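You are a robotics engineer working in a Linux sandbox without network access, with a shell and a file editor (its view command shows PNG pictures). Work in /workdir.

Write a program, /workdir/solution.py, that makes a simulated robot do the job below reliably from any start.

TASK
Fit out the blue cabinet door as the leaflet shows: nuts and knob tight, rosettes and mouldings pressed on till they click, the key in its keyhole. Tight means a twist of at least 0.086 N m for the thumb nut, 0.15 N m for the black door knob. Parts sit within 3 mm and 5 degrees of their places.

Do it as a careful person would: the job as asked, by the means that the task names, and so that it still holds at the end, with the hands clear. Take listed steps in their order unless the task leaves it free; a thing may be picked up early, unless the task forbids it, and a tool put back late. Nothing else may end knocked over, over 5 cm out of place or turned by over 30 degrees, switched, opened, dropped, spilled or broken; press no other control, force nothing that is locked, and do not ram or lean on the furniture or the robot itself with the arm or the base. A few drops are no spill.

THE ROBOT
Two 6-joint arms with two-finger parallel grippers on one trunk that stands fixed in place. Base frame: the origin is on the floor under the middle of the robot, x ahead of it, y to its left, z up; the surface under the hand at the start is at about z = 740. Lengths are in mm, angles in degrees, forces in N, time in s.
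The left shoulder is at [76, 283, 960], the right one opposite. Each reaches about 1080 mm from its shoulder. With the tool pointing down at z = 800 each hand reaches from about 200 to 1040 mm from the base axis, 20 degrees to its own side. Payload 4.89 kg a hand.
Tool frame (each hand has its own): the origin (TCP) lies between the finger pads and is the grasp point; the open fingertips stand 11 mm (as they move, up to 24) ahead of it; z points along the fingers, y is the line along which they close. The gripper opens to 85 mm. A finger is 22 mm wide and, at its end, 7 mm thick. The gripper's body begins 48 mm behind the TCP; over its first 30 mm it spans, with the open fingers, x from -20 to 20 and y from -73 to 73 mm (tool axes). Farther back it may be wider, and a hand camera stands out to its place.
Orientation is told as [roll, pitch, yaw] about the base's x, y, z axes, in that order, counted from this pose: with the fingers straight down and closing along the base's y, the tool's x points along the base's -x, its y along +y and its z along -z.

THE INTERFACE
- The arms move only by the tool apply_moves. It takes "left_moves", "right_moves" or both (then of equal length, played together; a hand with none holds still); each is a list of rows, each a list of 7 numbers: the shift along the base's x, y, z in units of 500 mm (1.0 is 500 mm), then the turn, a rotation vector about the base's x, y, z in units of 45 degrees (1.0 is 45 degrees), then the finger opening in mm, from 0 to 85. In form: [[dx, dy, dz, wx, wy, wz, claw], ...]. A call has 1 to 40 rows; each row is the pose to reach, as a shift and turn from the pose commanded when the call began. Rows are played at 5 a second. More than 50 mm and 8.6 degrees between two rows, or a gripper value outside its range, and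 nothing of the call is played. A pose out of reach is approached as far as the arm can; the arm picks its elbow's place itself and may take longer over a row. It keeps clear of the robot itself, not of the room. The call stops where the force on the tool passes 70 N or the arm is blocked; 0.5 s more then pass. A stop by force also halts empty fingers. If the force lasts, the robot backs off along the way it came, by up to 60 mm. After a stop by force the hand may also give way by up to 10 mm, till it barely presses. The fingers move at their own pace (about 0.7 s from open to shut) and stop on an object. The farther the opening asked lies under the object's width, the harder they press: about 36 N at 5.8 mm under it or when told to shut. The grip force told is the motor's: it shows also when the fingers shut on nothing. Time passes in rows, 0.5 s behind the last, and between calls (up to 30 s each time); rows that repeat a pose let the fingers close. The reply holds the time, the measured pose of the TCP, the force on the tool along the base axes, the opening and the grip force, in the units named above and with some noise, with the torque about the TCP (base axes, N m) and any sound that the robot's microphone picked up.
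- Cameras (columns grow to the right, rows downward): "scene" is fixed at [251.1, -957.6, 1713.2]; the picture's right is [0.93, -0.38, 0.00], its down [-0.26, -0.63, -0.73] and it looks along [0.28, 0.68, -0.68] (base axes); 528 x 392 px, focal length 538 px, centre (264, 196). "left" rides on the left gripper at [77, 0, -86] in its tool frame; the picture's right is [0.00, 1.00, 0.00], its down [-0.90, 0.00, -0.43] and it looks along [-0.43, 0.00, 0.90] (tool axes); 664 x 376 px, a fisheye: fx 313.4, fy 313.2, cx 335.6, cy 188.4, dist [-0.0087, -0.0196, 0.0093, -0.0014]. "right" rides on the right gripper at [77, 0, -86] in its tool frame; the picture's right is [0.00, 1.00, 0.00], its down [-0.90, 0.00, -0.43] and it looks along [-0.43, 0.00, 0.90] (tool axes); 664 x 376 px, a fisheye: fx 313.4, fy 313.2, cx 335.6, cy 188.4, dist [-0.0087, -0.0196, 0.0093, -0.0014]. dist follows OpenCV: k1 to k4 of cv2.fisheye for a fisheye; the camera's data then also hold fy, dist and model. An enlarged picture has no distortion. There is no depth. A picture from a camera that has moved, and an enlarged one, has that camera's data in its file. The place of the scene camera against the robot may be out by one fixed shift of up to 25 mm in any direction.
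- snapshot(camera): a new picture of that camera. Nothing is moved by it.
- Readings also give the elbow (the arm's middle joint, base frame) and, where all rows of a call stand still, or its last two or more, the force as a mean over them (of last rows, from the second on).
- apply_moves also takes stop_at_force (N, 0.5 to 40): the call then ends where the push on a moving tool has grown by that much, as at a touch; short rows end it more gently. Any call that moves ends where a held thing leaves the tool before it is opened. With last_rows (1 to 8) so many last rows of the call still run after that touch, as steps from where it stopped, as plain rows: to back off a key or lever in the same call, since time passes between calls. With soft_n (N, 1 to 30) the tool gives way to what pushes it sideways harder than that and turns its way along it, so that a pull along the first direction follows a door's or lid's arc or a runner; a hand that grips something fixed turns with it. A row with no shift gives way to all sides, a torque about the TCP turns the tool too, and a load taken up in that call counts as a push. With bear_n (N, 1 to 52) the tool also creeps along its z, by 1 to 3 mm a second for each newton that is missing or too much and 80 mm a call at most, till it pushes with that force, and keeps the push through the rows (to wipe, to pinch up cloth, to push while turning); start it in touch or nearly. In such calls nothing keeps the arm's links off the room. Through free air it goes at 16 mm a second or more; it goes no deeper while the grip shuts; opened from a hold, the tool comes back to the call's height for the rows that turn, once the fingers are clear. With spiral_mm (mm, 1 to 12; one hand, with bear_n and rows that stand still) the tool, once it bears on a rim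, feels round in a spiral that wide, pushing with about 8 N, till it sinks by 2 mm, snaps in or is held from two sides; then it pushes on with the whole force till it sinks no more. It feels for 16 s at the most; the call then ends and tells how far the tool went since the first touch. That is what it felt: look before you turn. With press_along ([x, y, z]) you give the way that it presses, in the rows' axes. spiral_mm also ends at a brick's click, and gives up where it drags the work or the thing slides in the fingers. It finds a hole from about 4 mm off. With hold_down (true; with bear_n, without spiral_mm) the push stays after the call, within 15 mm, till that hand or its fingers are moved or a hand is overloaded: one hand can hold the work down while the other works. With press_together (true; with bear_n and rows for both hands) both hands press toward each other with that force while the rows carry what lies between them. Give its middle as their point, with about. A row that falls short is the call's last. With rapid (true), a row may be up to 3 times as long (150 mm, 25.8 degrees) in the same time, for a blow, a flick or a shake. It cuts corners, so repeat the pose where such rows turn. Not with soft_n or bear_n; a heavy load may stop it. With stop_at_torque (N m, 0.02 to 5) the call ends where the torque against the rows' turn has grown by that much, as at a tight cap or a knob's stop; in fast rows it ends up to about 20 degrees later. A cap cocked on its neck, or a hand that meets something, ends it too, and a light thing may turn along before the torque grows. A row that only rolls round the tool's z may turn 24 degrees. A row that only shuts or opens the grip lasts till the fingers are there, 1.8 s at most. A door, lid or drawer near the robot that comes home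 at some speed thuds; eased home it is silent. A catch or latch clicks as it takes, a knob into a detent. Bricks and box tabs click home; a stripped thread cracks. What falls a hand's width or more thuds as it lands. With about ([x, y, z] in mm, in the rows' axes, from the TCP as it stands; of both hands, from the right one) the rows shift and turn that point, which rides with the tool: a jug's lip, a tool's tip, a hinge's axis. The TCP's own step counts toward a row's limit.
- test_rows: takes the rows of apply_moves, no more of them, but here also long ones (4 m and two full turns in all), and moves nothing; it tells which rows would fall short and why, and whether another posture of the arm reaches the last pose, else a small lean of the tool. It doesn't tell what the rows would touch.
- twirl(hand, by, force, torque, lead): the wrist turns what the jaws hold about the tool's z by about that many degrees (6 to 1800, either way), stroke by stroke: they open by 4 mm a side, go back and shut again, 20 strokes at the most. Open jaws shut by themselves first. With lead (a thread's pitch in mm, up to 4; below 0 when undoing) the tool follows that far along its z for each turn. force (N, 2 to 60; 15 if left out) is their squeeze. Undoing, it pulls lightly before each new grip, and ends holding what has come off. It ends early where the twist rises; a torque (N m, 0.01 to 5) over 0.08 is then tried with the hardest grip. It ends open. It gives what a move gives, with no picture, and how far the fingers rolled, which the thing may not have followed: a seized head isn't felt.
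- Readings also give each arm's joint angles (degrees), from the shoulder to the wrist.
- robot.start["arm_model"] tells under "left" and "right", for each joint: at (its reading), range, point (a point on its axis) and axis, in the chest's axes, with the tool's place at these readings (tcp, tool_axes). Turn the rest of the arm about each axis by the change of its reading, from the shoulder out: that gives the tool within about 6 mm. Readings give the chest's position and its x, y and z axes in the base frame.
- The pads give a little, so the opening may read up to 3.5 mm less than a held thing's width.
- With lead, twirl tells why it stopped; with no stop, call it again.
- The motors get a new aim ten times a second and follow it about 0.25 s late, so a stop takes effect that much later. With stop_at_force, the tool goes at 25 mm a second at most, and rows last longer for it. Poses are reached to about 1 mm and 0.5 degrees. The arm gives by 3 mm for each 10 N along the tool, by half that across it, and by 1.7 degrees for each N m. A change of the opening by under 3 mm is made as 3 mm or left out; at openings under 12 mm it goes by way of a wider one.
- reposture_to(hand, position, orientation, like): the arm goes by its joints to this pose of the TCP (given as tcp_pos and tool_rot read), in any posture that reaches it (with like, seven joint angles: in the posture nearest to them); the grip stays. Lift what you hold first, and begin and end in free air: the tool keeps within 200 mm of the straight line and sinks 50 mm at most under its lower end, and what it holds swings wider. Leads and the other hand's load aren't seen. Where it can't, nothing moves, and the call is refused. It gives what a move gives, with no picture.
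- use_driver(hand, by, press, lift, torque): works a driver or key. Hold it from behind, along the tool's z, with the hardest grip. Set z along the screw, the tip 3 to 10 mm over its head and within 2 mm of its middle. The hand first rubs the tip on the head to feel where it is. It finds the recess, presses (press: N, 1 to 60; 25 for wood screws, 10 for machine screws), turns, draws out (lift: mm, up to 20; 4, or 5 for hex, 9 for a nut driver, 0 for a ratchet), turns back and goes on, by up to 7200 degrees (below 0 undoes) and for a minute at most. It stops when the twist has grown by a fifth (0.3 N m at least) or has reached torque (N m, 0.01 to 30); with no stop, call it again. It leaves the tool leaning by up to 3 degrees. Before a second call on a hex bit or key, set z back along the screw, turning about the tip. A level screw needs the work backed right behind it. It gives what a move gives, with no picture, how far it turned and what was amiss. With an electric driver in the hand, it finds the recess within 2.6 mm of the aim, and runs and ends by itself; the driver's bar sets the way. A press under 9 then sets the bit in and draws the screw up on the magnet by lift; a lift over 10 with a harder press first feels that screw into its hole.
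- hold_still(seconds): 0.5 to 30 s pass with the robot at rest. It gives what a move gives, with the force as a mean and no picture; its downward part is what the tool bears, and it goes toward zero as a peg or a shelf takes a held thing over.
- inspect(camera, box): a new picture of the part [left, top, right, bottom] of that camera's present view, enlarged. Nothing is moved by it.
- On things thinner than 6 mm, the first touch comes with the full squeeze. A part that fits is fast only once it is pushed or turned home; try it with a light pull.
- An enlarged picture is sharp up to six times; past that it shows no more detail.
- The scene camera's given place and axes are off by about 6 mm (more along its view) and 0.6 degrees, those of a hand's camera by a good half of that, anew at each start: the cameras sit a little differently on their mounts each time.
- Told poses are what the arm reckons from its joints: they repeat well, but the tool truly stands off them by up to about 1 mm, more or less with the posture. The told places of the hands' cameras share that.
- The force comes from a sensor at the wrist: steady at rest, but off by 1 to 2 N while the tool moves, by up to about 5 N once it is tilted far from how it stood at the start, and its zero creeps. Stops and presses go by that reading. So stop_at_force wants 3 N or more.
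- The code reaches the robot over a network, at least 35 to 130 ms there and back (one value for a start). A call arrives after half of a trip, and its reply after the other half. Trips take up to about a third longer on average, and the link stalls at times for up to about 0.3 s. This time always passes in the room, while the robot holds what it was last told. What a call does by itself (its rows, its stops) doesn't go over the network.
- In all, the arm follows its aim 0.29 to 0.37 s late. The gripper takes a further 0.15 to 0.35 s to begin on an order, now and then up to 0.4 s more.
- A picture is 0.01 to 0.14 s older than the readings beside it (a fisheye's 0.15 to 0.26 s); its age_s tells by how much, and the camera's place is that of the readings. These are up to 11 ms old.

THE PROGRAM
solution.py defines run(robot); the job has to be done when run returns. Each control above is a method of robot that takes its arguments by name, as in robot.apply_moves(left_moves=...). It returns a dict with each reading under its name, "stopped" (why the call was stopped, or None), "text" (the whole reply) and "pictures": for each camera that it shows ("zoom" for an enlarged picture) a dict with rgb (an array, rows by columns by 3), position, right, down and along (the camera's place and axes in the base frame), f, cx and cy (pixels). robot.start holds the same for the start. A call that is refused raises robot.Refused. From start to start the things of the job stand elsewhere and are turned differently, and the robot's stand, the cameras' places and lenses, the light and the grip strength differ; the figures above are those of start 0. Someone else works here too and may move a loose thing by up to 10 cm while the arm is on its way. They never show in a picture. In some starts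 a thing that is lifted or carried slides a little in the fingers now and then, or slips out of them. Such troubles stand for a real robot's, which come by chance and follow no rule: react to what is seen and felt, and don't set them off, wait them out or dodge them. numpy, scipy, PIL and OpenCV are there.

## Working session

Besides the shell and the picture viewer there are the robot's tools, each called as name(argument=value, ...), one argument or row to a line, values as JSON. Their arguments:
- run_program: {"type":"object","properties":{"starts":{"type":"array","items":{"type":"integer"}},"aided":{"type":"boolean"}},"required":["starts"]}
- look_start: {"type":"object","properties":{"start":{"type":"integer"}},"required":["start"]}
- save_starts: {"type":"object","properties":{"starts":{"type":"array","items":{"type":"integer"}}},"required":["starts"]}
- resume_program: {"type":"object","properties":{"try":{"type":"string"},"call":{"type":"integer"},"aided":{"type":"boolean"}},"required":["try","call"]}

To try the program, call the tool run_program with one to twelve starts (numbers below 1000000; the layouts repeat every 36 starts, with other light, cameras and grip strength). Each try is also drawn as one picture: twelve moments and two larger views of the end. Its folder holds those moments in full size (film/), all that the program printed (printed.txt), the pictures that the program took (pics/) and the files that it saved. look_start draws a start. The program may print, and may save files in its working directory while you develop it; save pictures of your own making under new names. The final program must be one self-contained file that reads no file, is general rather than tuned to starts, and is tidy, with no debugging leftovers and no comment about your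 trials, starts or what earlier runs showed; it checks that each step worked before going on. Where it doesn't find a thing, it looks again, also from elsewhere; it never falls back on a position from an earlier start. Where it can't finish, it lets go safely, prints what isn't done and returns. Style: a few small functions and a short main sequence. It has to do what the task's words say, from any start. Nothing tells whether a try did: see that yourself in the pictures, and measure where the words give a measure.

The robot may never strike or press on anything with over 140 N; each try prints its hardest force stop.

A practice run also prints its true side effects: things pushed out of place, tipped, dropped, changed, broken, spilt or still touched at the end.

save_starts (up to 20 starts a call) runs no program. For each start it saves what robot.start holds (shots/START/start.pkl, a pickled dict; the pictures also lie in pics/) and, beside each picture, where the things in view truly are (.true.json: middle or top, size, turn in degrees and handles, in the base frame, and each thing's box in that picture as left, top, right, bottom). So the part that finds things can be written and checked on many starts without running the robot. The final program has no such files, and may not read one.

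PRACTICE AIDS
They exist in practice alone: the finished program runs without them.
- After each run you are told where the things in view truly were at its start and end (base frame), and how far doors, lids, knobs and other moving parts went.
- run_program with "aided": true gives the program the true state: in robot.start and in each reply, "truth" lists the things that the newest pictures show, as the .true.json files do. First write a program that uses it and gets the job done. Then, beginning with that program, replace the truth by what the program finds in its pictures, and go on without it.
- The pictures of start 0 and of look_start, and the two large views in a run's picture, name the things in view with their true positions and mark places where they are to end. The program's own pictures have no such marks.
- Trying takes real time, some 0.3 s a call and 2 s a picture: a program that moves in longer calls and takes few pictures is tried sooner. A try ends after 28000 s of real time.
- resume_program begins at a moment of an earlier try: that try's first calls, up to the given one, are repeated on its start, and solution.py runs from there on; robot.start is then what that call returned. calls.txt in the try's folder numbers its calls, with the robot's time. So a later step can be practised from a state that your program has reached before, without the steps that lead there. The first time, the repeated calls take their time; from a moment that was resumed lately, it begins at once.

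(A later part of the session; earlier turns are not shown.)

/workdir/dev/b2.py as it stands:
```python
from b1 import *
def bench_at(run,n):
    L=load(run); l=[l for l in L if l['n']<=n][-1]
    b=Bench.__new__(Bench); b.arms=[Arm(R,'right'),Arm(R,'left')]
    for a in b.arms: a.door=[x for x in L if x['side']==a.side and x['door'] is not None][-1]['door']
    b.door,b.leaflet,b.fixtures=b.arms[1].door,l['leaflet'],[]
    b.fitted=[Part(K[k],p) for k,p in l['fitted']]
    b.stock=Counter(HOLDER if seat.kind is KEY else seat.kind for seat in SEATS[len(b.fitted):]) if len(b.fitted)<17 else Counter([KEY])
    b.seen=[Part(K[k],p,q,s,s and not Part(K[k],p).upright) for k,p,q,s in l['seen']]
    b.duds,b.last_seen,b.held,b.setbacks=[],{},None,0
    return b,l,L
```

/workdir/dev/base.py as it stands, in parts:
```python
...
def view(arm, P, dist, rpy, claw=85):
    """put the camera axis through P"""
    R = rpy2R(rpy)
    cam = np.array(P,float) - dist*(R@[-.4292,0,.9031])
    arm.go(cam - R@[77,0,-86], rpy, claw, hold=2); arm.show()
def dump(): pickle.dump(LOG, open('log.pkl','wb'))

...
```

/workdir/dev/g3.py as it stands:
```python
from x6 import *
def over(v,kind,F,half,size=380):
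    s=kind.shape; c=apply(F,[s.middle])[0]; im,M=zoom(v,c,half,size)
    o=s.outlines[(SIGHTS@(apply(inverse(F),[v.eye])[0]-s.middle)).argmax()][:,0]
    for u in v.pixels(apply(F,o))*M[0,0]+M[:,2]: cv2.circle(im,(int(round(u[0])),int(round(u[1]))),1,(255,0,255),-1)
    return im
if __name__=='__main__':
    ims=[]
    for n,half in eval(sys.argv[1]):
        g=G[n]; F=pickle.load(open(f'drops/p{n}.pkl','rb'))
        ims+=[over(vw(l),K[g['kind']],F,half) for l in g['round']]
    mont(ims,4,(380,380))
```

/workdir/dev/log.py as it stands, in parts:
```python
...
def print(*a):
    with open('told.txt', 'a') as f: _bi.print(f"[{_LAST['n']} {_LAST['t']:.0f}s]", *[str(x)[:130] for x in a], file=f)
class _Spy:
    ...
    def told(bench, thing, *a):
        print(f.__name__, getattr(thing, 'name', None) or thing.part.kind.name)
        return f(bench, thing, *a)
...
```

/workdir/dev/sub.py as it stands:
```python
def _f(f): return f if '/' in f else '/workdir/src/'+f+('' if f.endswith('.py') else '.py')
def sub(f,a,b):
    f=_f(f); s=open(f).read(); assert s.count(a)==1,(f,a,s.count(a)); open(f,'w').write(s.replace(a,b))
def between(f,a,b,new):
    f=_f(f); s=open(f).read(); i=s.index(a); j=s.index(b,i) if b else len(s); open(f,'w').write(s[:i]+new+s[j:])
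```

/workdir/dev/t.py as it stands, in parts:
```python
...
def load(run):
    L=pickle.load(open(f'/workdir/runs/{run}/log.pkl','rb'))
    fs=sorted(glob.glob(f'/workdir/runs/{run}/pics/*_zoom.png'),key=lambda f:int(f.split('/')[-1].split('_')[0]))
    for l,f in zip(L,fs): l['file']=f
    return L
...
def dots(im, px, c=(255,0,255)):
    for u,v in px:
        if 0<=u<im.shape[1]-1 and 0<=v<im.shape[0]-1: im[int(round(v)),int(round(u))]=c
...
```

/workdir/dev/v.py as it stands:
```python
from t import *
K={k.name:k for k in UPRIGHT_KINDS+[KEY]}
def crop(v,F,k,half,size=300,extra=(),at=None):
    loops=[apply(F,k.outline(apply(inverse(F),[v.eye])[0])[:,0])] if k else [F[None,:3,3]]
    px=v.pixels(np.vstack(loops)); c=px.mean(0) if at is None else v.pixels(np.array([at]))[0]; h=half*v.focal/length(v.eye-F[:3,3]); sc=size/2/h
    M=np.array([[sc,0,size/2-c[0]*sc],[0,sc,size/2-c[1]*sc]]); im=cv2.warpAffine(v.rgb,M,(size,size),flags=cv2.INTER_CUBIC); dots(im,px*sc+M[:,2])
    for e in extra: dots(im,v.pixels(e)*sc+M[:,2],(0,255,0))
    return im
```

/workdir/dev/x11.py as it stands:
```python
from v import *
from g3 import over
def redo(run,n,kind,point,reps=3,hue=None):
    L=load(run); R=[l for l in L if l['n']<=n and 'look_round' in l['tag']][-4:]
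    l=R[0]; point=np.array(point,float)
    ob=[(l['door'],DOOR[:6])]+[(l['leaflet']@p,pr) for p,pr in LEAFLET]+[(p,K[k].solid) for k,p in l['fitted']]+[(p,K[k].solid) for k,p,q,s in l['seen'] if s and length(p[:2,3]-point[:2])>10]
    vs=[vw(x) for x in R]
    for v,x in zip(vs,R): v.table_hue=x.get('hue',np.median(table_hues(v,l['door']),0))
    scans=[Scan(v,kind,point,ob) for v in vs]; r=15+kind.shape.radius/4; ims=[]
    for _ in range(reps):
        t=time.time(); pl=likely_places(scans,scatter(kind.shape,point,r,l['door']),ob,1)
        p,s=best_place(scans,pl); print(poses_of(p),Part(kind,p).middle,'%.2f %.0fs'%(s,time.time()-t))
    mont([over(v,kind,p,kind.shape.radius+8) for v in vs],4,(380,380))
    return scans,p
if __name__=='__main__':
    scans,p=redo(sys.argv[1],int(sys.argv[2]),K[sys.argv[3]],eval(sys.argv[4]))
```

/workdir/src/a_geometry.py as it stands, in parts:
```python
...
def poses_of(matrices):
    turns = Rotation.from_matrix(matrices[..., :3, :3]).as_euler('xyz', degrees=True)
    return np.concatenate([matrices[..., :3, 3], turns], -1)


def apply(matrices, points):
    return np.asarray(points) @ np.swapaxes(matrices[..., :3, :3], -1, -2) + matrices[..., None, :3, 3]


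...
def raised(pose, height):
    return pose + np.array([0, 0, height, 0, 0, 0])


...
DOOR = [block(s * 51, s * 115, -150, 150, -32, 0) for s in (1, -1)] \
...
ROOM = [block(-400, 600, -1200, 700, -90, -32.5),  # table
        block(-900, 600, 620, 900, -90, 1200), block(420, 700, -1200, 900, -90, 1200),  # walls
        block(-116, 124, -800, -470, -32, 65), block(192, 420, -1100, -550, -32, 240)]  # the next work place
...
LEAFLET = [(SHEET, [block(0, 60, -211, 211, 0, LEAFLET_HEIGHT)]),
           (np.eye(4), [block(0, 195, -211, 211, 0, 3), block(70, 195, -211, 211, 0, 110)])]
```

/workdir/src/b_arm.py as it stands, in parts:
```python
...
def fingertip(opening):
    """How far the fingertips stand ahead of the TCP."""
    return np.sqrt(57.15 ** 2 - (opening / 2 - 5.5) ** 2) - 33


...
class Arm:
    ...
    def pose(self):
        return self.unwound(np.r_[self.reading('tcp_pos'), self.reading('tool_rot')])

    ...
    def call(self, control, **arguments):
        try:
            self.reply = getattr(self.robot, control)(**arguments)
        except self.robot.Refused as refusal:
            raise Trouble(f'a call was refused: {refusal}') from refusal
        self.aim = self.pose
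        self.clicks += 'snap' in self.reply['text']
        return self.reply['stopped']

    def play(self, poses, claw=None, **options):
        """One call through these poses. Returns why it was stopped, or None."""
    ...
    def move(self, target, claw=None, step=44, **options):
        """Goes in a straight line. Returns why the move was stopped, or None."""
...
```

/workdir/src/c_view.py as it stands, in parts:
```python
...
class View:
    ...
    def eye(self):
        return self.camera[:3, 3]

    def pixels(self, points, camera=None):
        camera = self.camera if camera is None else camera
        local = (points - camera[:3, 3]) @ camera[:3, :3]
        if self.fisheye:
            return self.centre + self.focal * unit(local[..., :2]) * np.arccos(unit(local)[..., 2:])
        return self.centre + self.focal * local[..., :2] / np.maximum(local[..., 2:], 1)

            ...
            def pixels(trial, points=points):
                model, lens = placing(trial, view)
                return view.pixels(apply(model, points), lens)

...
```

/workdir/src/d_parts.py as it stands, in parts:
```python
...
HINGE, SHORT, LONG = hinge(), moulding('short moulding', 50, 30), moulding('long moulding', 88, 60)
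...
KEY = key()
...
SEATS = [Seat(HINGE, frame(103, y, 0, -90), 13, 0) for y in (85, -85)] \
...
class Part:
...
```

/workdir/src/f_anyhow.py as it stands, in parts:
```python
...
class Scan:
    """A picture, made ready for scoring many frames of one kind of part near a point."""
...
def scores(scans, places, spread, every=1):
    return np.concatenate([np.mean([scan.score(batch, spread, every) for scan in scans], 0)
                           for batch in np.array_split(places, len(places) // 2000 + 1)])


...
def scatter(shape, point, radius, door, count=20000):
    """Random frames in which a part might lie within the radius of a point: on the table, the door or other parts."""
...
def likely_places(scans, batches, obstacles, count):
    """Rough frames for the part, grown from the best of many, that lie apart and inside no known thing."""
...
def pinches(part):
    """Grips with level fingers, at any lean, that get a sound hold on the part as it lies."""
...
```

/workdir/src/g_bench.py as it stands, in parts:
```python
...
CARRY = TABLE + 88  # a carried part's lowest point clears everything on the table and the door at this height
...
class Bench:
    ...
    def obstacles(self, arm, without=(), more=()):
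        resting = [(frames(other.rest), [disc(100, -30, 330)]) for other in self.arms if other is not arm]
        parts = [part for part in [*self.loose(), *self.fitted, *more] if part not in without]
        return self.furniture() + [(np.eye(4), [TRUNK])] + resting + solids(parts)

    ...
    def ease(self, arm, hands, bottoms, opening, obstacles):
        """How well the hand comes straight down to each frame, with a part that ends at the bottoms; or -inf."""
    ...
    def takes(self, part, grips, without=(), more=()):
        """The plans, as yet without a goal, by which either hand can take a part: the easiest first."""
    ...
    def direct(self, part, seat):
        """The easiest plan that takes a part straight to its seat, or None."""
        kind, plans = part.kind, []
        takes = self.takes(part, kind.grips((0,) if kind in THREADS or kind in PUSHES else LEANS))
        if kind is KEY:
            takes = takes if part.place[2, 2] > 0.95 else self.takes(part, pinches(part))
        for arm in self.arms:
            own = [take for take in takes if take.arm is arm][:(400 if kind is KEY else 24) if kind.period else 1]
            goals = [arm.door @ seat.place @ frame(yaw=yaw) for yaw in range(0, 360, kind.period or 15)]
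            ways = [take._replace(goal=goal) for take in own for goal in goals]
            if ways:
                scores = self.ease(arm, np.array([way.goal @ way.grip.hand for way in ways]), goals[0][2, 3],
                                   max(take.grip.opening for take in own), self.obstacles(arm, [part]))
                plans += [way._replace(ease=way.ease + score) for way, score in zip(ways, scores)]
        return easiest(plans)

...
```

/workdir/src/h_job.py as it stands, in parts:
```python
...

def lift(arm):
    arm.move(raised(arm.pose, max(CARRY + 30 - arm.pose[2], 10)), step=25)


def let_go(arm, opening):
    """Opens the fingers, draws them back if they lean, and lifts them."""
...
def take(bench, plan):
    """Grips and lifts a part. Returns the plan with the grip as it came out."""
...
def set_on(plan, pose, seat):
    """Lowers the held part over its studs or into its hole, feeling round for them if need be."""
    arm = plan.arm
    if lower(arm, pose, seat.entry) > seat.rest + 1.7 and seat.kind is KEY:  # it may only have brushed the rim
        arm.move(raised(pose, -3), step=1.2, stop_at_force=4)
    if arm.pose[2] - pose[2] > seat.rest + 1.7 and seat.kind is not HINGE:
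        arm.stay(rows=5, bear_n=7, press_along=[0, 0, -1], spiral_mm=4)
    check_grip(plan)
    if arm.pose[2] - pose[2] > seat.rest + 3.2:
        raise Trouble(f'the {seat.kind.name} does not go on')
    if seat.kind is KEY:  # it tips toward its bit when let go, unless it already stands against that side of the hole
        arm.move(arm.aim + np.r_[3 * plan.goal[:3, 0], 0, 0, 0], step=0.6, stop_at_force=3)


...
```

```bash
cd /workdir/dev; export OMP_NUM_THREADS=1; cp -r ../src ../bak/src4; cat > e3.py <<'EOF'
from sub import *
sub('h_job','''def lift(arm):
    arm.move(raised(arm.pose, max(CARRY + 30 - arm.pose[2], 10)), step=25)
''','''def lift(arm):
    """Lifts the hand with a long first row, since after a press it also springs sideways."""
    height = max(CARRY + 30 - arm.pose[2], 10)
    arm.play([raised(arm.aim, min(rise, height)) for rise in np.arange(46, height + 46, 46)])
''')
sub('h_job',"spiral_mm=4)","spiral_mm=2.5 if seat.kind in (SHORT, LONG) else 4)")
sub('b_arm',"self.clicks += 'snap' in self.reply['text']","self.clicks += ('snap' in self.reply['text']) - ('pop' in self.reply['text'])  # a pop: it came off again")
EOF
python e3.py; cat > k10.py <<'EOF'
from b2 import *
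b,l,L=bench_at('031_start46',10**6); b.fitted=[Part(s.kind,b.door@s.place) for s in SEATS[:17]]; b.stock=Counter([KEY]); seat=SEATS[-1]
part=[p for p in b.seen if p.kind is KEY][0]; print(poses_of(part.place)); b.seen=[part]
G=pinches(part); print(len(G))
def d(g): return apply(g.hand,[[0,0,-fingertip(g.width)]])[0]
W=np.array([g.width for g in G]); Z=np.array([d(g)[2] for g in G]); print(np.histogram(W,[0,5,10,16,20,26,80]),np.histogram(Z,[-20,12,30,36,42,50,80]))
T=b.takes(part,G); print(len(T))
for arm in b.arms:
    own=[t for t in T if t.arm is arm]; goal=arm.door@seat.place
    s=np.array([b.ease(arm,np.array([goal@t.grip.hand]),goal[2,3],t.grip.opening,b.obstacles(arm,[part]))[0] for t in own])
    print(arm.side,len(own),np.flatnonzero(np.isfinite(s)),[(round(own[i].grip.width,1),own[i].grip.opening,round(s[i])) for i in np.flatnonzero(np.isfinite(s))][:10],max(t.grip.opening for t in own[:400]))
EOF
python k10.py
```

```text
[444.99   3.97 744.11 -89.83   5.18   0.55]
225
(array([ 0,  0, 89,  0, 70, 66]), array([ 0,  5, 10, 16, 20, 26, 80])) (array([ 53, 102,   4,  25,  12,  29]), array([-20,  12,  30,  36,  42,  50,  80]))
358
right 167 [105 112 133 136 155 156] [(np.float32(24.1), 30, -88), (np.float32(24.1), 30, -110), (np.float32(24.1), 30, -88), (np.float32(24.1), 30, -110), (np.float32(24.1), 30, -88), (np.float32(24.1), 30, -110)] 64
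left 191 [ 71  72  74  75  85  86 111 112 121 122 123 124 151 152 188 189 190] [(np.float32(24.1), 30, -106), (np.float32(24.1), 30, -81), (np.float32(24.1), 30, -106), (np.float32(24.1), 30, -81), (np.float32(24.1), 30, -106), (np.float32(24.1), 30, -81), (np.float32(24.1), 30, -85), (np.float32(24.1), 30, -63), (np.float32(24.1), 30, -85), (np.float32(24.1), 30, -63)] 64
```

```bash
cd /workdir/dev; export OMP_NUM_THREADS=1; cat > e4.py <<'EOF'
from sub import *
sub('g_bench','''        for arm in self.arms:
            own = [take for take in takes if take.arm is arm][:(400 if kind is KEY else 24) if kind.period else 1]
            goals''','''        most = 400 if kind is KEY else 24 if kind.period else 1
        for arm, opening in itertools.product(self.arms, {take.grip.opening for take in takes}):
            own = [take for take in takes if take.arm is arm and take.grip.opening == opening][:most]
            goals''')
sub('g_bench','''goals[0][2, 3],
                                   max(take.grip.opening for take in own), self.obstacles(arm, [part]))''','''goals[0][2, 3],
                                   opening, self.obstacles(arm, [part]))''')
EOF
python e4.py; (timeout 500 python k7.py 0 031_start46 031_start49 2>&1 | cut -c1-200 > /tmp/k1.txt &  timeout 500 python k7.py 1 031_start52 031_start81 031_start43 2>&1 | cut -c1-200 > /tmp/k2.txt; wait); cat /tmp/k1.txt /tmp/k2.txt
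```

```text
031_start46 [620.  11. 772.   0.   0.   0.]
  face -1 at -292 251 direct l ease -154 w 24.0 lean 50 goal [  1. -43.  -2.] tip [-0. -6. 39.] 0s
  face 1 at 3 184 direct l ease -160 w 24.0 lean -40 goal [ 2. 54.  3.] tip [-0.  4. 40.] 0s
  face -1 at 168 253 direct l ease -171 w 24.0 lean 28 goal [  2. -65.  -3.] tip [-0. -2. 39.] 0s
  face 1 at 129 -373 direct r ease -167 w 24.0 lean -40 goal [ 2. 54.  3.] tip [-0.  4. 40.] 0s
  face -1 at -212 291 direct l ease -156 w 24.0 lean 50 goal [  1. -43.  -2.] tip [-0. -6. 39.] 0s
  face 1 at -150 -62 aside(w 58 face 1) direct r ease -161 w 24.0 lean -40 goal [ 2. 54.  3.] tip [-0.  4. 40.] 2s
031_start49 [720.  10. 772.   0.   0.   0.]
  face -1 at -238 136 direct r ease -156 w 24.0 lean 28 goal [  2. -65.  -3.] tip [-0. -2. 39.] 1s
  face 1 at 190 148 aside(w 24 face 1) direct l ease -187 w 24.0 lean 60 goal [  -1.  -34. -178.] tip [-0.  7. 41.] 2s
  face -1 at -57 312 aside(w 14 face -1) direct r ease -158 w 24.0 lean 50 goal [  1. -44.  -2.] tip [-0. -6. 39.] 2s
  face 1 at 145 -218 aside(w 14 face 1) direct l ease -187 w 24.0 lean 60 goal [  -1.  -34. -178.] tip [-0.  7. 41.] 2s
  face -1 at -258 266 direct l ease -150 w 24.0 lean 50 goal [  1. -43.  -2.] tip [-0. -6. 39.] 0s
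  face 1 at -180 301 aside(w 14 face 1) direct r ease -204 w 24.0 lean 60 goal [  -1.  -34. -178.] tip [-0.  7. 38.] 2s
031_start52 [771.  10. 772.   0.   0.  -0.]
  face -1 at -44 360 direct l ease -200 w 24.0 lean 28 goal [  2. -65.  -3.] tip [-0. -2. 37.] 0s
  face 1 at -286 203 aside(w 14 face 1) direct r ease -232 w 24.0 lean 60 goal [  -1.  -34. -178.] tip [-0.  7. 38.] 2s
  face -1 at -135 231 direct l ease -171 w 24.0 lean 50 goal [  1. -43.  -2.] tip [-0. -6. 39.] 1s
  face 1 at -73 -293 aside(w 14 face 1) direct r ease -204 w 24.0 lean 60 goal [  -1.  -34. -178.] tip [-0.  7. 41.] 2s
  face -1 at -198 -190 direct r ease -152 w 24.0 lean 28 goal [  2. -65.  -3.] tip [-0. -2. 39.] 1s
  face 1 at -160 -12 direct r ease -304 w 24.0 lean 60 goal [  -1.  -34. -178.] tip [-0.  7. 40.] 0s
031_start81 [670. -41. 772.   0.   0.  -0.]
  face -1 at -162 -271 direct r ease -158 w 24.0 lean 40 goal [  2. -53.  -3.] tip [-0. -4. 38.] 1s
  face 1 at -42 -307 direct r ease -157 w 24.0 lean -40 goal [ 2. 54.  3.] tip [-0.  4. 40.] 0s
  face -1 at -280 23 direct l ease -160 w 24.0 lean 40 goal [  2. -53.  -3.] tip [-0. -4. 38.] 1s
  face 1 at -269 113 aside(w 14 face 1) direct r ease -161 w 24.0 lean -40 goal [ 2. 54.  3.] tip [-0.  4. 40.] 2s
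  face -1 at -45 9 NO ASIDE 0s
  face 1 at -226 256 aside(w 14 face 1) direct r ease -161 w 24.0 lean -40 goal [ 2. 54.  3.] tip [-0.  4. 40.] 2s
031_start43 [620. -39. 772.   0.   0.   0.]
  face -1 at 94 -247 aside(w 14 face -1) direct l ease -158 w 24.0 lean 50 goal [  1. -44.  -2.] tip [-0. -6. 39.] 2s
  face 1 at -204 -335 aside(w 14 face 1) direct r ease -161 w 24.0 lean -40 goal [ 2. 54.  3.] tip [-0.  4. 40.] 2s
  face -1 at 131 301 direct l ease -160 w 24.0 lean 40 goal [  2. -53.  -2.] tip [-0. -4. 38.] 0s
  face 1 at -163 -394 aside(w 14 face 1) direct r ease -161 w 24.0 lean -40 goal [ 2. 54.  3.] tip [-0.  4. 40.] 2s
  face -1 at 60 268 direct l ease -173 w 24.0 lean -40 goal [ -2.  53. 178.] tip [-0. -4. 38.] 1s
  face 1 at -192 111 aside(w 14 face 1) direct r ease -161 w 24.0 lean -40 goal [ 2. 54.  3.] tip [-0.  4. 40.] 2s
```

```bash
cd /workdir; grep -h "examine key" runs/027_*/told.txt runs/031_*/told.txt | grep -v "tilt 9[01]\|tilt 89" | sed 's/array//; s/^\[[0-9]* [0-9]*s\]//' | cut -c1-110 | head -70; cd dev; export OMP_NUM_THREADS=1; python x11.py 031_start43 736 key "(717,288,779)"
```

```text
 examine key [827. 307. 779.] (([826.1, 307.7, 780.2]), 'tilt 6 q 0.42')
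 examine key [624. -99. 787.] (([624.2, -99.9, 788.1]), 'tilt 1 q 0.54')
 examine key [818. 325. 779.] (([817.3, 326.5, 779.9]), 'tilt 5 q 0.50')
 examine key [818. 326. 779.] (([818.4, 326. , 780. ]), 'tilt 7 q 0.52')
 examine key [575. -99. 787.] (([574.6, -99.7, 787.8]), 'tilt 1 q 0.49')
 examine key [876. 321. 779.] (([876.2, 322.1, 780.2]), 'tilt 5 q 0.56')
 examine key [674. -99. 787.] (([674.1, -99.6, 788. ]), 'tilt 1 q 0.49')
 examine key [844. 278. 779.] (([843.6, 278.5, 780. ]), 'tilt 5 q 0.42')
 examine key [ 624. -100.  787.] (([624. , -99.7, 788.1]), 'tilt 1 q 0.48')
 examine key [650. 427. 779.] (([649.5, 428.5, 779.7]), 'tilt 4 q 0.55')
 examine key [524.   0. 787.] (([ 5.234e+02, -3.000e-01,  7.881e+02]), 'tilt 3 q 0.55')
 examine key [831. 284. 779.] (([830.6, 285.6, 780.1]), 'tilt 5 q 0.48')
 examine key [574. -99. 787.] (([574.6, -98.9, 788.1]), 'tilt 0 q 0.51')
 examine key [698. 223. 779.] (([697.5, 223.7, 780. ]), 'tilt 7 q 0.37')
 examine key [574. -99. 787.] (([573.8, -99.9, 788.2]), 'tilt 2 q 0.44')
 examine key [669. 414. 779.] (([668. , 414.9, 779.9]), 'tilt 5 q 0.49')
 examine key [525. -50. 787.] (([523.8, -49.6, 788.1]), 'tilt 3 q 0.45')
 examine key [716. 398. 779.] (([716.5, 398.5, 780.3]), 'tilt 6 q 0.53')
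 examine key [524. -49. 787.] (([524.6, -49.7, 788.2]), 'tilt 0 q 0.50')
 examine key [906. 327. 779.] (([906.2, 327.4, 779.8]), 'tilt 5 q 0.48')
 examine key [623. -99. 787.] (([624.6, -98.9, 787.9]), 'tilt 1 q 0.47')
 examine key [641. 231. 779.] (([641.1, 231.4, 779.8]), 'tilt 5 q 0.51')
 examine key [573. -99. 787.] (([574.4, -98.9, 787.9]), 'tilt 1 q 0.42')
 examine key [815. 274. 779.] (([815.2, 274.8, 779.7]), 'tilt 5 q 0.51')
 examine key [ 624. -100.  787.] (([624.2, -99.8, 788.1]), 'tilt 0 q 0.43')
 examine key [702. 350. 779.] (([701.8, 351. , 780. ]), 'tilt 5 q 0.45')
 examine key [525. -99. 787.] (([524.5, -99.6, 788. ]), 'tilt 1 q 0.47')
 examine key [804. 351. 779.] (([804. , 352.1, 780.1]), 'tilt 6 q 0.38')
 examine key [574. -99. 787.] (([573.5, -99.8, 787.8]), 'tilt 0 q 0.53')
 examine key [717. 288. 779.] False
 examine key [687. 569. 760.] False
 examine key [623. 570. 757.] False
 examine key [641. 568. 760.] False
 examine key [700. 571. 757.] False
 examine key [939. 574. 755.] False
 examine key [842. 573. 756.] False
 examine key [900. 572. 756.] False
 examine key [863. 571. 757.] False
 examine key [1011.  262.  778.] (([1026.9,  259.2,  748.8]), 'tilt 78 q 0.36')
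 examine key [1027.  259.  749.] False
 examine key [1027.  223.  749.] (([1025.7,  244.4,  749.6]), 'tilt 80 q 0.37')
 examine key [1026.  268.  750.] False
 examine key [1026.  292.  749.] False
 examine key [1026.  304.  750.] False
 examine key [1026.  243.  749.] False
 examine key [944.  83. 772.] False
 examine key [1027.   76.  749.] False
 examine key [1018.   83.  762.] (([1002.6,   90.7,  781.9]), 'tilt 66 q 0.46')
 examine key [1003.   91.  782.] False
 examine key [1025.  106.  750.] False
 examine key [1025.  122.  749.] False
 examine key [1025.  205.  750.] (([1025.2,  243.5,  750.1]), 'tilt 85 q 0.37')
 examine key [1026.  297.  749.] False
 examine key [1026.  252.  750.] False
 examine key [1026.  271.  749.] False
 examine key [1026.  203.  750.] False
 examine key [935.  88. 788.] False
 examine key [945.  82. 770.] False
 examine key [1021.   76.  758.] False
 examine key [1030.   81.  745.] False
 examine key [1024.  329.  753.] False
 examine key [1025.  343.  751.] False
 examine key [1026.  356.  750.] False
 examine key [1025.  382.  751.] False
 examine key [717. 291. 780.] False
 examine key [858. 575. 749.] False
 examine key [487. 578. 751.] False
 examine key [449. 580. 747.] False
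 examine key [544. 581. 747.] False
 examine key [413. 579. 749.] (([427.4, 572. , 769. ]), 'tilt 36 q 0.40')
[717.5  292.08 748.34   0.09  -2.7  100.7 ] [717.7  291.37 779.69] 0.26 3s
[717.51 292.7  748.45  -0.2   -3.41 101.36] [717.64 291.59 779.78] 0.26 3s
[717.45 292.5  748.32   0.06  -3.17 100.51] [717.67 291.54 779.65] 0.26 3s
```

View /tmp/a.png

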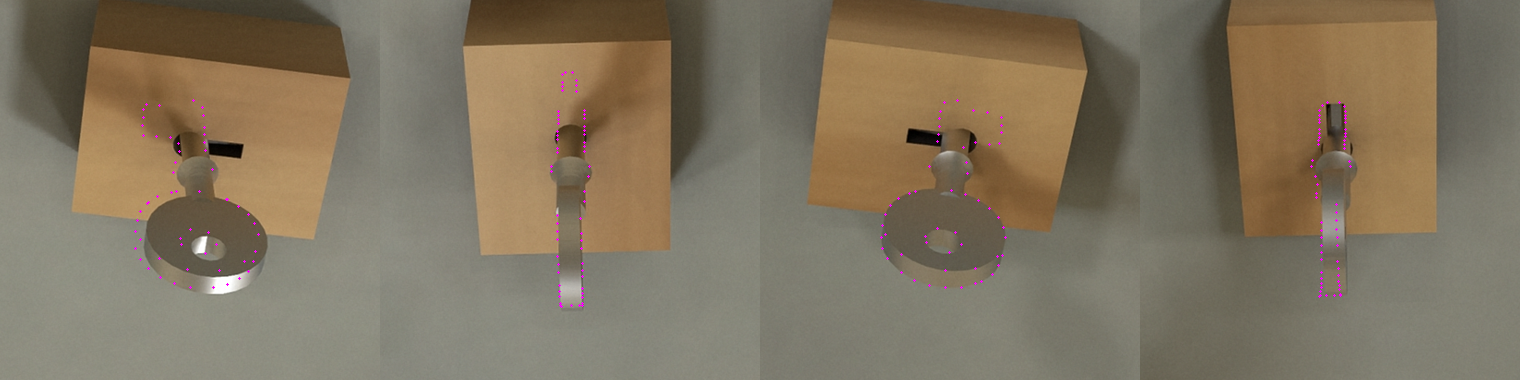

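```bash
cd /workdir; for s in 86 91; do echo == $s; grep -n "short mould\|Stopped\|arm" runs/031_start$s/told.txt | sed 's/array//g; s/^[0-9]*://' | grep -v False | cut -c1-150 | head -48; done
```

```text
== 86
[604 1975s] INJECTED drop of short moulding at [619.  26. 853.]
[604 1975s] search short moulding
[646 2081s] examine short moulding [492.  72. 771.] (([494.3, 106.6, 771.7]), 'tilt 37 q 0.36')
[664 2128s] examine short moulding [494. 107. 772.] (([495.5,  92. , 776.7]), 'tilt 8 q 0.39')
[673 2156s] the short moulding is not in the fingers as it should be
[675 2160s] search short moulding
[728 2285s] examine short moulding [495.  61. 776.] (([495.8,  98.6, 778.7]), 'tilt 0 q 0.39')
[737 2311s] the short moulding is not in the fingers as it should be
[739 2314s] search short moulding
[779 2403s] examine short moulding [495. 114. 776.] (([495.8,  95.6, 778.7]), 'tilt 0 q 0.37')
[788 2430s] the short moulding is not in the fingers as it should be
[790 2433s] search short moulding
[816 2494s] examine short moulding [495.  89. 777.] (([495.5,  97.5, 777.4]), 'tilt 7 q 0.36')
[824 2514s] the short moulding is not in the fingers as it should be
[826 2517s] search short moulding
[865 2602s] examine short moulding [495.  86. 776.] (([495.6,  89.4, 776.9]), 'tilt 6 q 0.37')
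[874 2627s] the short moulding is not in the fingers as it should be
[876 2631s] search short moulding
[1396 3794s] examine short moulding [ 696. -326.  763.] (([ 696.1, -320.3,  755.9]), 'tilt 3 q 0.38')
[1405 3819s] the short moulding is not in the fingers as it should be
[1407 3823s] search short moulding
[1432 3872s] examine short moulding [ 755. -270.  756.] (([ 755. , -246.3,  756.3]), 'tilt 1 q 0.37')
[1440 3894s] the short moulding is not in the fingers as it should be
[1442 3898s] search short moulding
[1468 3954s] examine short moulding [ 696. -294.  756.] (([ 696.7, -293.6,  755.8]), 'tilt 2 q 0.36')
[1476 3974s] the short moulding is not in the fingers as it should be
[1478 3978s] search short moulding
[1504 4031s] examine short moulding [ 760. -264.  757.] (([ 755.1, -261.5,  778.9]), 'tilt 21 q 0.36')
[1512 4052s] the short moulding is not in the fingers as it should be
[1515 4056s] search short moulding
[1541 4111s] examine short moulding [ 692. -293.  756.] (([ 694.4, -330.9,  757.7]), 'tilt 29 q 0.37')
[1550 4132s] put_down short moulding
[1554 4142s] the right arm was stopped in row 3 (right hand): the force on the tool changed by as much as was asked; the commanded pose now lie
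[1555 4143s] put_down short moulding
[1559 4150s] the right arm was stopped in row 4 (right hand): the force on the tool changed by as much as was asked; the commanded pose now lie
[1559 4150s] Stopped: a short moulding could not be fitted. Not fitted: short moulding, short moulding, long moulding, long moulding, key
[1560 4151s] put_down short moulding
[1563 4157s] the right arm was stopped in row 1 (right hand): the force on the tool changed by as much as was asked; the commanded pose now lie
== 91
[152 257s] put_down short moulding
[171 285s] examine short moulding [ 520. -165.  747.] (([ 519.2, -165.7,  746.7]), 'tilt 0 q 0.61')
[397 1361s] the right arm was stopped in row 3 (right hand): the held thing left the tool; the commanded pose is now the measured one
[608 1921s] INJECTED drop of short moulding at [692.  29. 854.]
[608 1921s] search short moulding
[634 1982s] examine short moulding [594.  50. 774.] (([595.7,  45.9, 778.7]), 'tilt 0 q 0.38')
[643 2014s] the short moulding is not in the fingers as it should be
[645 2017s] search short moulding
[947 2690s] examine short moulding [ 759. -246.  768.] (([ 770.5, -280. ,  756.3]), 'tilt 1 q 0.39')
[955 2711s] the short moulding is not in the fingers as it should be
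[957 2715s] search short moulding
[983 2768s] examine short moulding [ 808. -368.  755.] (([ 807.6, -368.5,  756. ]), 'tilt 1 q 0.42')
[991 2785s] the short moulding is not in the fingers as it should be
[993 2788s] search short moulding
[1019 2840s] examine short moulding [ 770. -280.  756.] (([ 763.8, -283.6,  754.2]), 'tilt 28 q 0.44')
[1064 2928s] search short moulding
[1091 2988s] examine short moulding [ 816. -310.  756.] (([ 809. , -349.6,  756. ]), 'tilt 2 q 0.38')
[1099 3008s] the short moulding is not in the fingers as it should be
[1101 3011s] search short moulding
[1140 3092s] examine short moulding [ 813. -299.  755.] (([ 791. , -323.2,  749.6]), 'tilt 39 q 0.39')
[1188 3191s] search short moulding
[1266 3367s] examine short moulding [ 961. -340.  770.] (([ 976.3, -341.6,  746.7]), 'tilt 0 q 0.67')
[1309 3442s] search short moulding
[1373 3550s] examine short moulding [1008. -589.  751.] (([ 998.4, -565.8,  819.8]), 'tilt 56 q 0.52')
[1388 3572s] search short moulding
[1414 3609s] examine short moulding [1101. -495.  778.] (([1130.7, -476.6,  752.4]), 'tilt 18 q 0.49')
[1414 3609s] a short moulding cannot be reached
[1426 3623s] examine short moulding [1131. -477.  752.] (([1131.9, -474.9,  750.7]), 'tilt 24 q 0.50')
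[1426 3623s] a short moulding cannot be reached
[1438 3637s] examine short moulding [1132. -475.  751.] (([1133.1, -440.1,  749.6]), 'tilt 24 q 0.46')
[1438 3637s] a short moulding cannot be reached
[1450 3652s] examine short moulding [1133. -440.  750.] (([1130.9, -436.4,  751.7]), 'tilt 22 q 0.49')
[1450 3652s] a short moulding cannot be reached
[1462 3667s] examine short moulding [1131. -436.  752.] (([1132. , -460.3,  750.9]), 'tilt 21 q 0.46')
[1462 3667s] a short moulding cannot be reached
[1474 3683s] examine short moulding [1132. -460.  751.] (([1133.6, -440.2,  749.5]), 'tilt 15 q 0.52')
[1474 3683s] a short moulding cannot be reached
[1486 3698s] examine short moulding [1134. -440.  749.] (([1134. , -431.9,  749.3]), 'tilt 16 q 0.48')
[1486 3698s] a short moulding cannot be reached
[1498 3713s] examine short moulding [1134. -432.  749.] (([1130.7, -468.5,  752.1]), 'tilt 24 q 0.52')
[1498 3713s] a short moulding cannot be reached
[1510 3728s] examine short moulding [1131. -468.  752.] (([1130.8, -483.5,  752. ]), 'tilt 23 q 0.50')
[1510 3728s] a short moulding cannot be reached
[1522 3743s] examine short moulding [1131. -484.  752.] (([1132.3, -451.2,  750.8]), 'tilt 17 q 0.50')
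[1522 3743s] a short moulding cannot be reached
[1534 3758s] examine short moulding [1132. -451.  751.] (([1113.2, -459.9,  769.2]), 'tilt 24 q 0.52')
[1534 3758s] a short moulding cannot be reached
[1546 3773s] examine short moulding [1113. -460.  769.] (([1133.5, -410.4,  749.4]), 'tilt 22 q 0.51')
```

```bash
cd /workdir/dev; export OMP_NUM_THREADS=1; cat > s1.py <<'EOF'
from b2 import *
from g3 import over
def rounds(run):
    L=load(run); out=[]; cur=[]
    for l in L:
        if 'look_round' in l['tag']:
            cur.append(l)
            if len(cur)==4: out.append(cur); cur=[]
        else: cur=[]
    return L,out
def focus(R):
    A=np.zeros((3,3)); b=np.zeros(3)
    for l in R:
        v=vw(l); d=v.camera[:3,2]; P=np.eye(3)-np.outer(d,d); A+=P; b+=P@v.eye
    return np.linalg.solve(A,b)
def known_at(l):
    return [(l['door'],DOOR[:6]+ROOM[3:])]+[(l['leaflet']@p,pr) for p,pr in LEAFLET]+[(p,K[k].solid) for k,p in l['fitted']]+[(p,K[k].solid) for k,p,q,s in l['seen'] if s]
def scans_of(R,kind,point,ob):
    vs=[vw(x) for x in R]
    for v,x in zip(vs,R): v.table_hue=x['hue']
    return [Scan(v,kind,point,ob) for v in vs]
if __name__=='__main__':
  for run,n0 in (('031_start86',604),('031_start91',608)):
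    L,RS=rounds(run); print(run,poses_of(L[-1]['door']))
    for R in RS:
        if R[0]['n']>n0 and 'examine' not in R[0]['tag']: print(R[0]['n'],focus(R).round(),end='; ')
    print()
EOF
python s1.py | cut -c1-1800; cat g3.py | head -20
```

```text
031_start86 [619.96   9.85 772.     0.     0.     0.1 ]
607 [620.  26. 593.]; 620 [440.  26. 592.]; 680 [496.  92. 595.]; 744 [497. 100. 596.]; 794 [496.  95. 595.]; 830 [497.  97. 596.]; 879 [496.  89. 594.]; 932 [353.  73. 690.]; 961 [495. -91. 591.]; 1001 [496. 271. 595.]; 1027 [681.  60. 747.]; 1092 [ 354. -106.  688.]; 1105 [334. 258. 643.]; 1154 [675. -90. 592.]; 1194 [676. 270. 595.]; 1246 [ 496. -270.  591.]; 1259 [495. 405. 700.]; 1272 [834. 124. 684.]; 1311 [ 333. -282.  642.]; 1344 [334. 427. 659.]; 1360 [ 676. -270.  591.]; 1410 [ 696. -321.  592.]; 1446 [ 755. -246.  592.]; 1482 [ 696. -294.  591.]; 1519 [ 756. -262.  591.]; 
031_start91 [718.92 -40.13 772.     0.     0.    -0.07]
612 [715.  31. 658.]; 650 [596.  46. 605.]; 702 [416.  47. 604.]; 715 [ 595. -133.  584.]; 781 [596. 226. 606.]; 819 [775.  47. 796.]; 884 [ 415. -133.  586.]; 912 [416. 226. 604.]; 925 [ 775. -134.  585.]; 961 [ 770. -280.  587.]; 997 [ 807. -370.  584.]; 1069 [ 763. -284.  585.]; 1105 [ 809. -350.  584.]; 1193 [ 792. -323.  585.]; 1206 [ 610. -324.  583.]; 1219 [ 766. -516.  658.]; 1231 [ 776. -157.  632.]; 1244 [ 981. -328.  618.]; 1312 [ 975. -343.  585.]; 1325 [ 796. -343.  583.]; 1338 [ 983. -529.  614.]; 1391 [ 999. -567.  582.]; 
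from x6 import *
def over(v,kind,F,half,size=380):
    s=kind.shape; c=apply(F,[s.middle])[0]; im,M=zoom(v,c,half,size)
    o=s.outlines[(SIGHTS@(apply(inverse(F),[v.eye])[0]-s.middle)).argmax()][:,0]
    for u in v.pixels(apply(F,o))*M[0,0]+M[:,2]: cv2.circle(im,(int(round(u[0])),int(round(u[1]))),1,(255,0,255),-1)
    return im
if __name__=='__main__':
    ims=[]
    for n,half in eval(sys.argv[1]):
        g=G[n]; F=pickle.load(open(f'drops/p{n}.pkl','rb'))
        ims+=[over(vw(l),K[g['kind']],F,half) for l in g['round']]
    mont(ims,4,(380,380))
```

```bash
cd /workdir/dev; export OMP_NUM_THREADS=1; cat > s2.py <<'EOF'
from s1 import *
run,n,point,rad=sys.argv[1],int(sys.argv[2]),np.array(eval(sys.argv[3]),float),float(sys.argv[4])
L,RS=rounds(run); R=[R for R in RS if R[0]['n']==n][0]; ob=known_at(R[0]); scans=scans_of(R,SHORT,point,ob)
t=time.time(); pl=likely_places(scans,scatter(SHORT.shape,point,rad,R[0]['door']),ob,4)
for p in pl: print(poses_of(p),Part(SHORT,p).middle,scores(scans,p[None],1),scores(scans,p[None],.5))
print(time.time()-t)
ims=[]
for s in scans:
    im=s.view.rgb.copy()
    for p,c in zip(pl,[(255,0,255),(0,255,0),(255,0,0),(0,255,255)]): dots(im,s.view.pixels(apply(p,SHORT.rims[0])),c)
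    ims.append(im)
cv2.imwrite(sys.argv[5],np.hstack([cv2.resize(i,(500,500),interpolation=cv2.INTER_AREA) for i in ims])[...,::-1])
EOF
python s2.py 031_start86 1154 "(675,-90,765)" 100 /tmp/b1.png > /tmp/1.txt & python s2.py 031_start91 715 "(595,-133,765)" 100 /tmp/b2.png >/tmp/2.txt; wait; cat /tmp/1.txt /tmp/2.txt; python -c "
import cv2,numpy as np
cv2.imwrite('/tmp/a.png',np.vstack([cv2.imread('/tmp/b1.png'),cv2.imread('/tmp/b2.png')]))"
```

```text
[632.95 -85.6  781.66  89.63   0.15 -36.17] [629.17 -91.11 781.68] [0.49] [0.46]
[ 754.79 -202.03  752.19  -22.18    2.67  -86.8 ] [ 757.32 -202.37  758.37] [0.25] [0.24]
[744.44   2.1  770.57   6.11  -2.42  91.14] [745.17   2.03 777.21] [0.23] [0.21]
[ 764.95 -185.61  774.32   34.14   -0.49   91.03] [ 768.71 -185.4   779.84] [0.22] [0.24]
10.978691339492798
[ 593.69 -129.5   769.98   -0.16   -0.13  -89.93] [ 593.69 -129.68  776.66] [0.3] [0.3]
[ 593.47 -109.26  770.04    0.23    0.28  -90.03] [ 593.43 -109.49  776.71] [0.3] [0.3]
[593.48 -95.06 769.8   -0.04  -0.1  -89.73] [593.47 -95.24 776.48] [0.28] [0.27]
[593.22 -68.17 769.79  -2.46  -0.09 -89.93] [593.49 -68.35 776.46] [0.24] [0.23]
10.849705696105957
```

View /tmp/a.png

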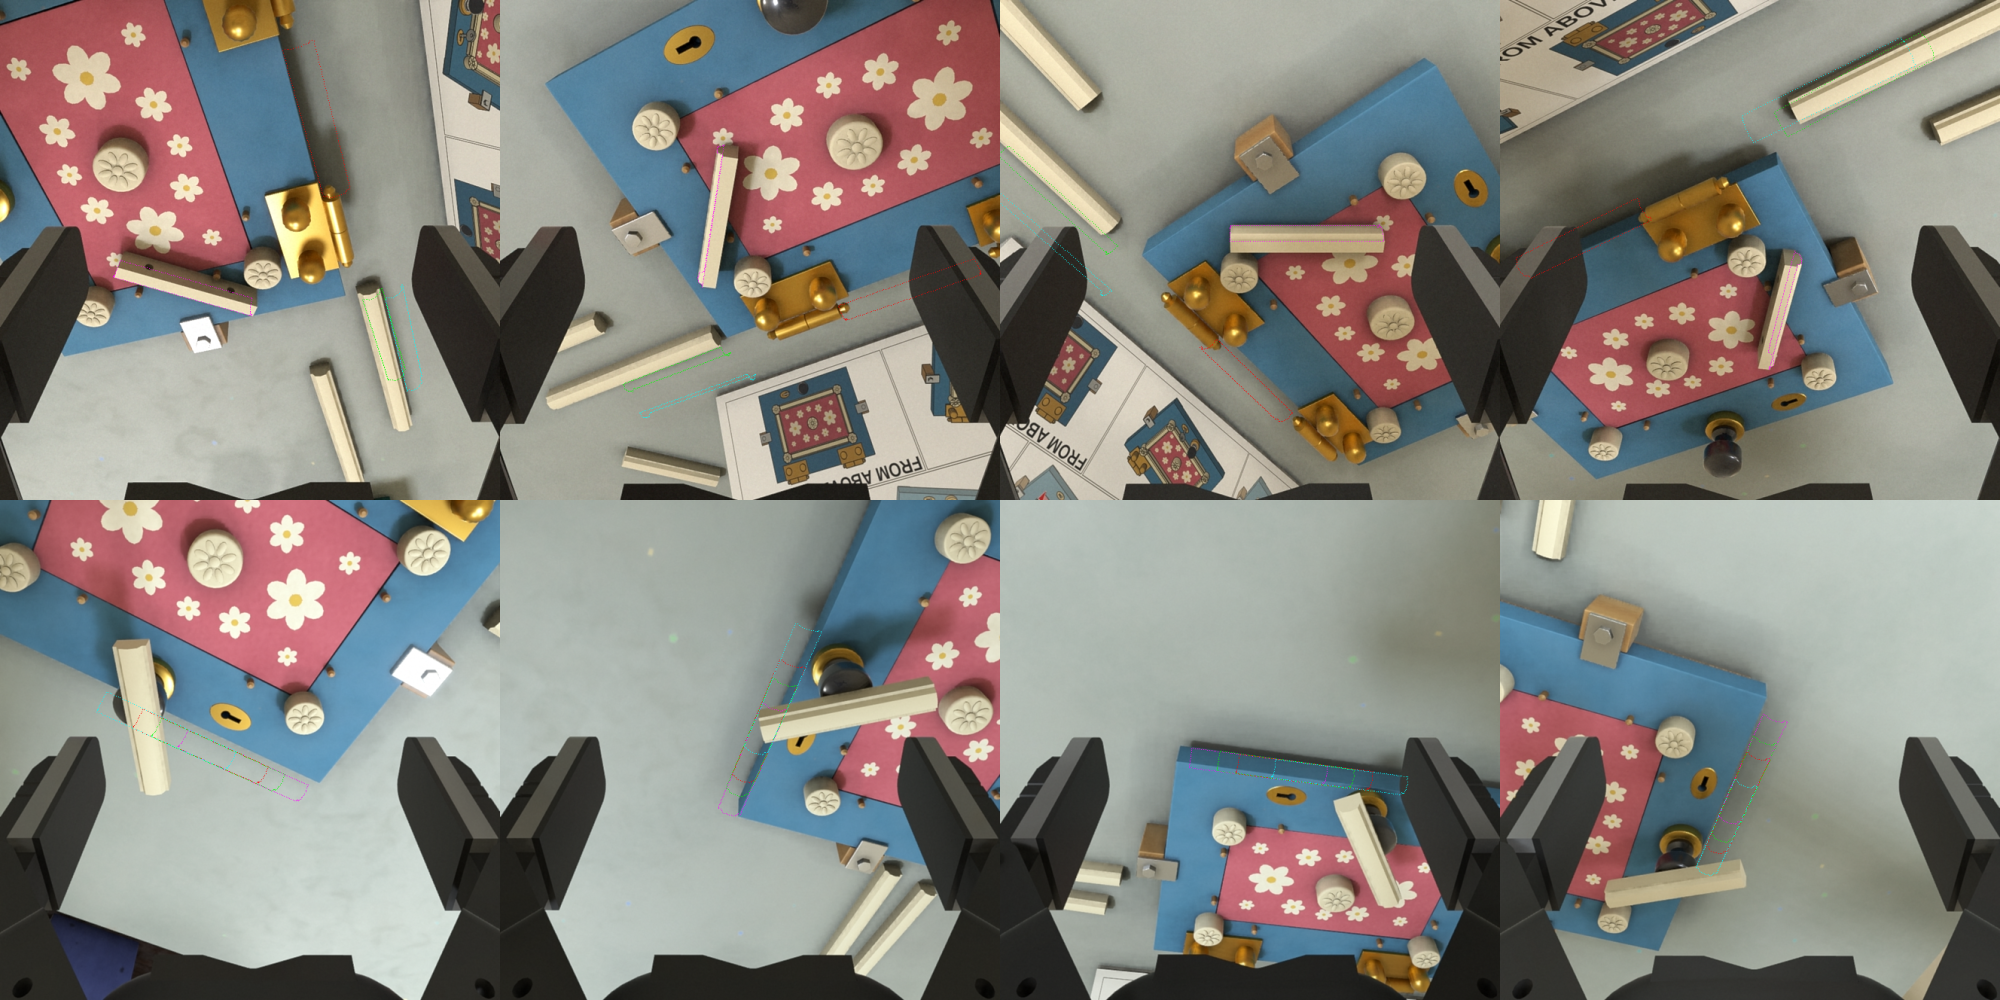

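```bash
cd /workdir/dev; export OMP_NUM_THREADS=1; grep -A3 "^\[1[12][0-9][0-9]" ../runs/031_start86/told.txt | cut -c1-90 | head -12; cat > s3.py <<'EOF'
from s1 import *
import re
out=[]; EX=[]
for run in sorted(r.split('/')[-1] for r in glob.glob('/workdir/runs/031_*')+glob.glob('/workdir/runs/027_*')):
    L,RS=rounds(run); T=open(f'/workdir/runs/{run}/told.txt').read().split('\n')
    for i,t in enumerate(T):
        m=re.match(r'\[(\d+) \d+s\] examine ([a-z ]+) \[(.*?)\] \(array.*q ([\d.]+)',t)
        if m:
            n,k,q=int(m[1]),m[2],float(m[4]); R=[R for R in RS if R[-1]['n']==n]; nxt=[l for l in L if l['n']>n]
            if not R or not nxt: continue
            got=[p for kk,p,qq,s in nxt[0]['seen'] if kk==k and abs(qq-q)<0.006]
            if got: EX.append(dict(run=run,n=n,kind=k,q=q,place=got[0],R=R[0],searched='search' in R[0][0]['tag']))
    for i,t in enumerate(T):
        m=re.match(r'\[(\d+) \d+s\] search ([a-z ]+)',t)
        if m:
            e=[e for e in EX if e['run']==run and e['n']>int(m[1])]
            if e and e[0]['q']>0.45 and not (run[-2:] in('43','91') and e[0]['n']>700):
                e=e[0]; S=[R for R in RS if int(m[1])<R[0]['n']<e['n'] and 'examine' not in R[0]['tag']]
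                out.append(dict(e,S=S)); print(run[2:],e['n'],e['kind'][-8:],e['q'],len(S),e['n']-int(m[1]),end=' | ')
pickle.dump((out,EX),open('searches.pkl','wb')); print(len(out),len(EX))
EOF
python s3.py
```

```text
[1132 3198s] examine short moulding [218. 350. 763.] False
[1150 3234s] examine short moulding [218. 334. 762.] False
[1176 3297s] examine short moulding [ 755. -199.  763.] False
[1189 3324s] examine short moulding [746.  10. 776.] False
[1216 3390s] examine short moulding [693. 174. 747.] False
[1229 3419s] examine short moulding [706. 174. 748.] False
[1242 3447s] examine short moulding [678. 174. 748.] False
[1294 3570s] examine short moulding [816. 159. 750.] False
[1307 3599s] examine short moulding [816.  81. 750.] False
[1339 3667s] examine short moulding [ 219. -169.  765.] False
[1382 3764s] examine short moulding [ 753. -213.  756.] False
7_start37 199 hinge 0.62 1 25 | 7_start38 122 rosette 0.7 1 27 | 7_start38 332 humb nut 0.58 1 26 | 7_start38 717 key 0.52 1 25 | 7_start39 379 humb nut 0.64 6 103 | 7_start39 552 ackplate 0.78 1 26 | 7_start39 798 moulding 0.72 1 24 | 7_start39 834 moulding 0.72 1 24 | 7_start39 870 moulding 0.75 1 24 | 7_start39 906 moulding 0.71 1 24 | 7_start41 414 rosette 0.66 1 26 | 7_start41 610 moulding 0.58 1 24 | 7_start42 167 hinge 0.54 1 25 | 7_start42 254 humb nut 0.64 1 25 | 7_start47 121 moulding 0.51 1 25 | 7_start47 176 hinge 0.59 1 25 | 7_start50 153 hinge 0.56 1 25 | 7_start50 189 hinge 0.63 1 26 | 7_start50 315 humb nut 0.65 1 25 | 7_start51 120 hinge 0.59 1 25 | 1_start36 146 moulding 0.46 1 25 | 1_start36 180 moulding 0.51 1 25 | 1_start36 331 humb nut 0.65 1 25 | 1_start36 367 humb nut 0.63 1 25 | 1_start36 408 humb nut 0.64 1 25 | 1_start36 473 ackplate 0.78 1 27 | 1_start36 708 moulding 0.63 1 26 | 1_start40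 329 ackplate 0.55 1 25 | 1_start40 482 panel 0.71 1 25 | 1_start43 213 hinge 0.6 1 28 | 1_start43 597 moulding 0.63 1 26 | 1_start44 191 humb nut 0.71 1 25 | 1_start44 681 moulding 0.65 1 25 | 1_start44 810 key 0.53 1 26 | 1_start44 910 key 0.56 1 27 | 1_start44 949 key 0.49 1 26 | 1_start46 119 moulding 0.53 1 25 | 1_start46 227 humb nut 0.69 1 26 | 1_start46 303 humb nut 0.61 2 38 | 1_start46 340 humb nut 0.57 1 27 | 1_start46 762 key 0.56 1 25 | 1_start46 800 key 0.61 1 27 | 1_start46 1464 key 0.63 1 28 | 1_start49 170 hinge 0.51 1 25 | 1_start49 634 key 0.53 1 25 | 1_start49 674 key 0.52 1 26 | 1_start49 713 key 0.54 1 27 | 1_start49 753 key 0.58 1 26 | 1_start49 791 key 0.54 1 25 | 1_start49 831 key 0.54 1 26 | 1_start49 870 key 0.53 1 25 | 1_start49 907 key 0.57 1 25 | 1_start52 266 humb nut 0.66 2 39 | 1_start52 364 humb nut 0.7 1 26 | 1_start52 514 ackplate 0.7 1 25 | 1_start52 624 panel 0.68 1 25 | 1_start52 1163 panel 0.65 37 496 | 1_start52 1434 key 0.65 1 26 | 1_start53 395 panel 0.6 1 25 | 1_start53 585 moulding 0.5 1 25 | 1_start53 640 moulding 0.53 1 26 | 1_start53 697 moulding 0.47 1 27 | 1_start75 261 hinge 0.57 1 27 | 1_start75 452 humb nut 0.71 5 149 | 1_start75 618 panel 0.65 1 25 | 1_start75 675 rosette 0.76 1 26 | 1_start75 843 moulding 0.79 1 24 | 1_start75 879 moulding 0.68 1 24 | 1_start75 915 moulding 0.69 1 24 | 1_start75 1011 moulding 0.74 1 26 | 1_start81 153 hinge 0.58 1 25 | 1_start81 322 humb nut 0.69 1 25 | 1_start81 359 humb nut 0.7 1 25 | 1_start81 457 humb nut 0.69 1 25 | 1_start81 626 panel 0.66 3 52 | 1_start81 891 key 0.64 1 25 | 1_start86 175 hinge 0.62 1 26 | 1_start86 424 knob 0.58 1 25 | 1_start91 387 ackplate 0.56 1 26 | 1_start91 423 ackplate 0.72 1 26 | 80 342
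```

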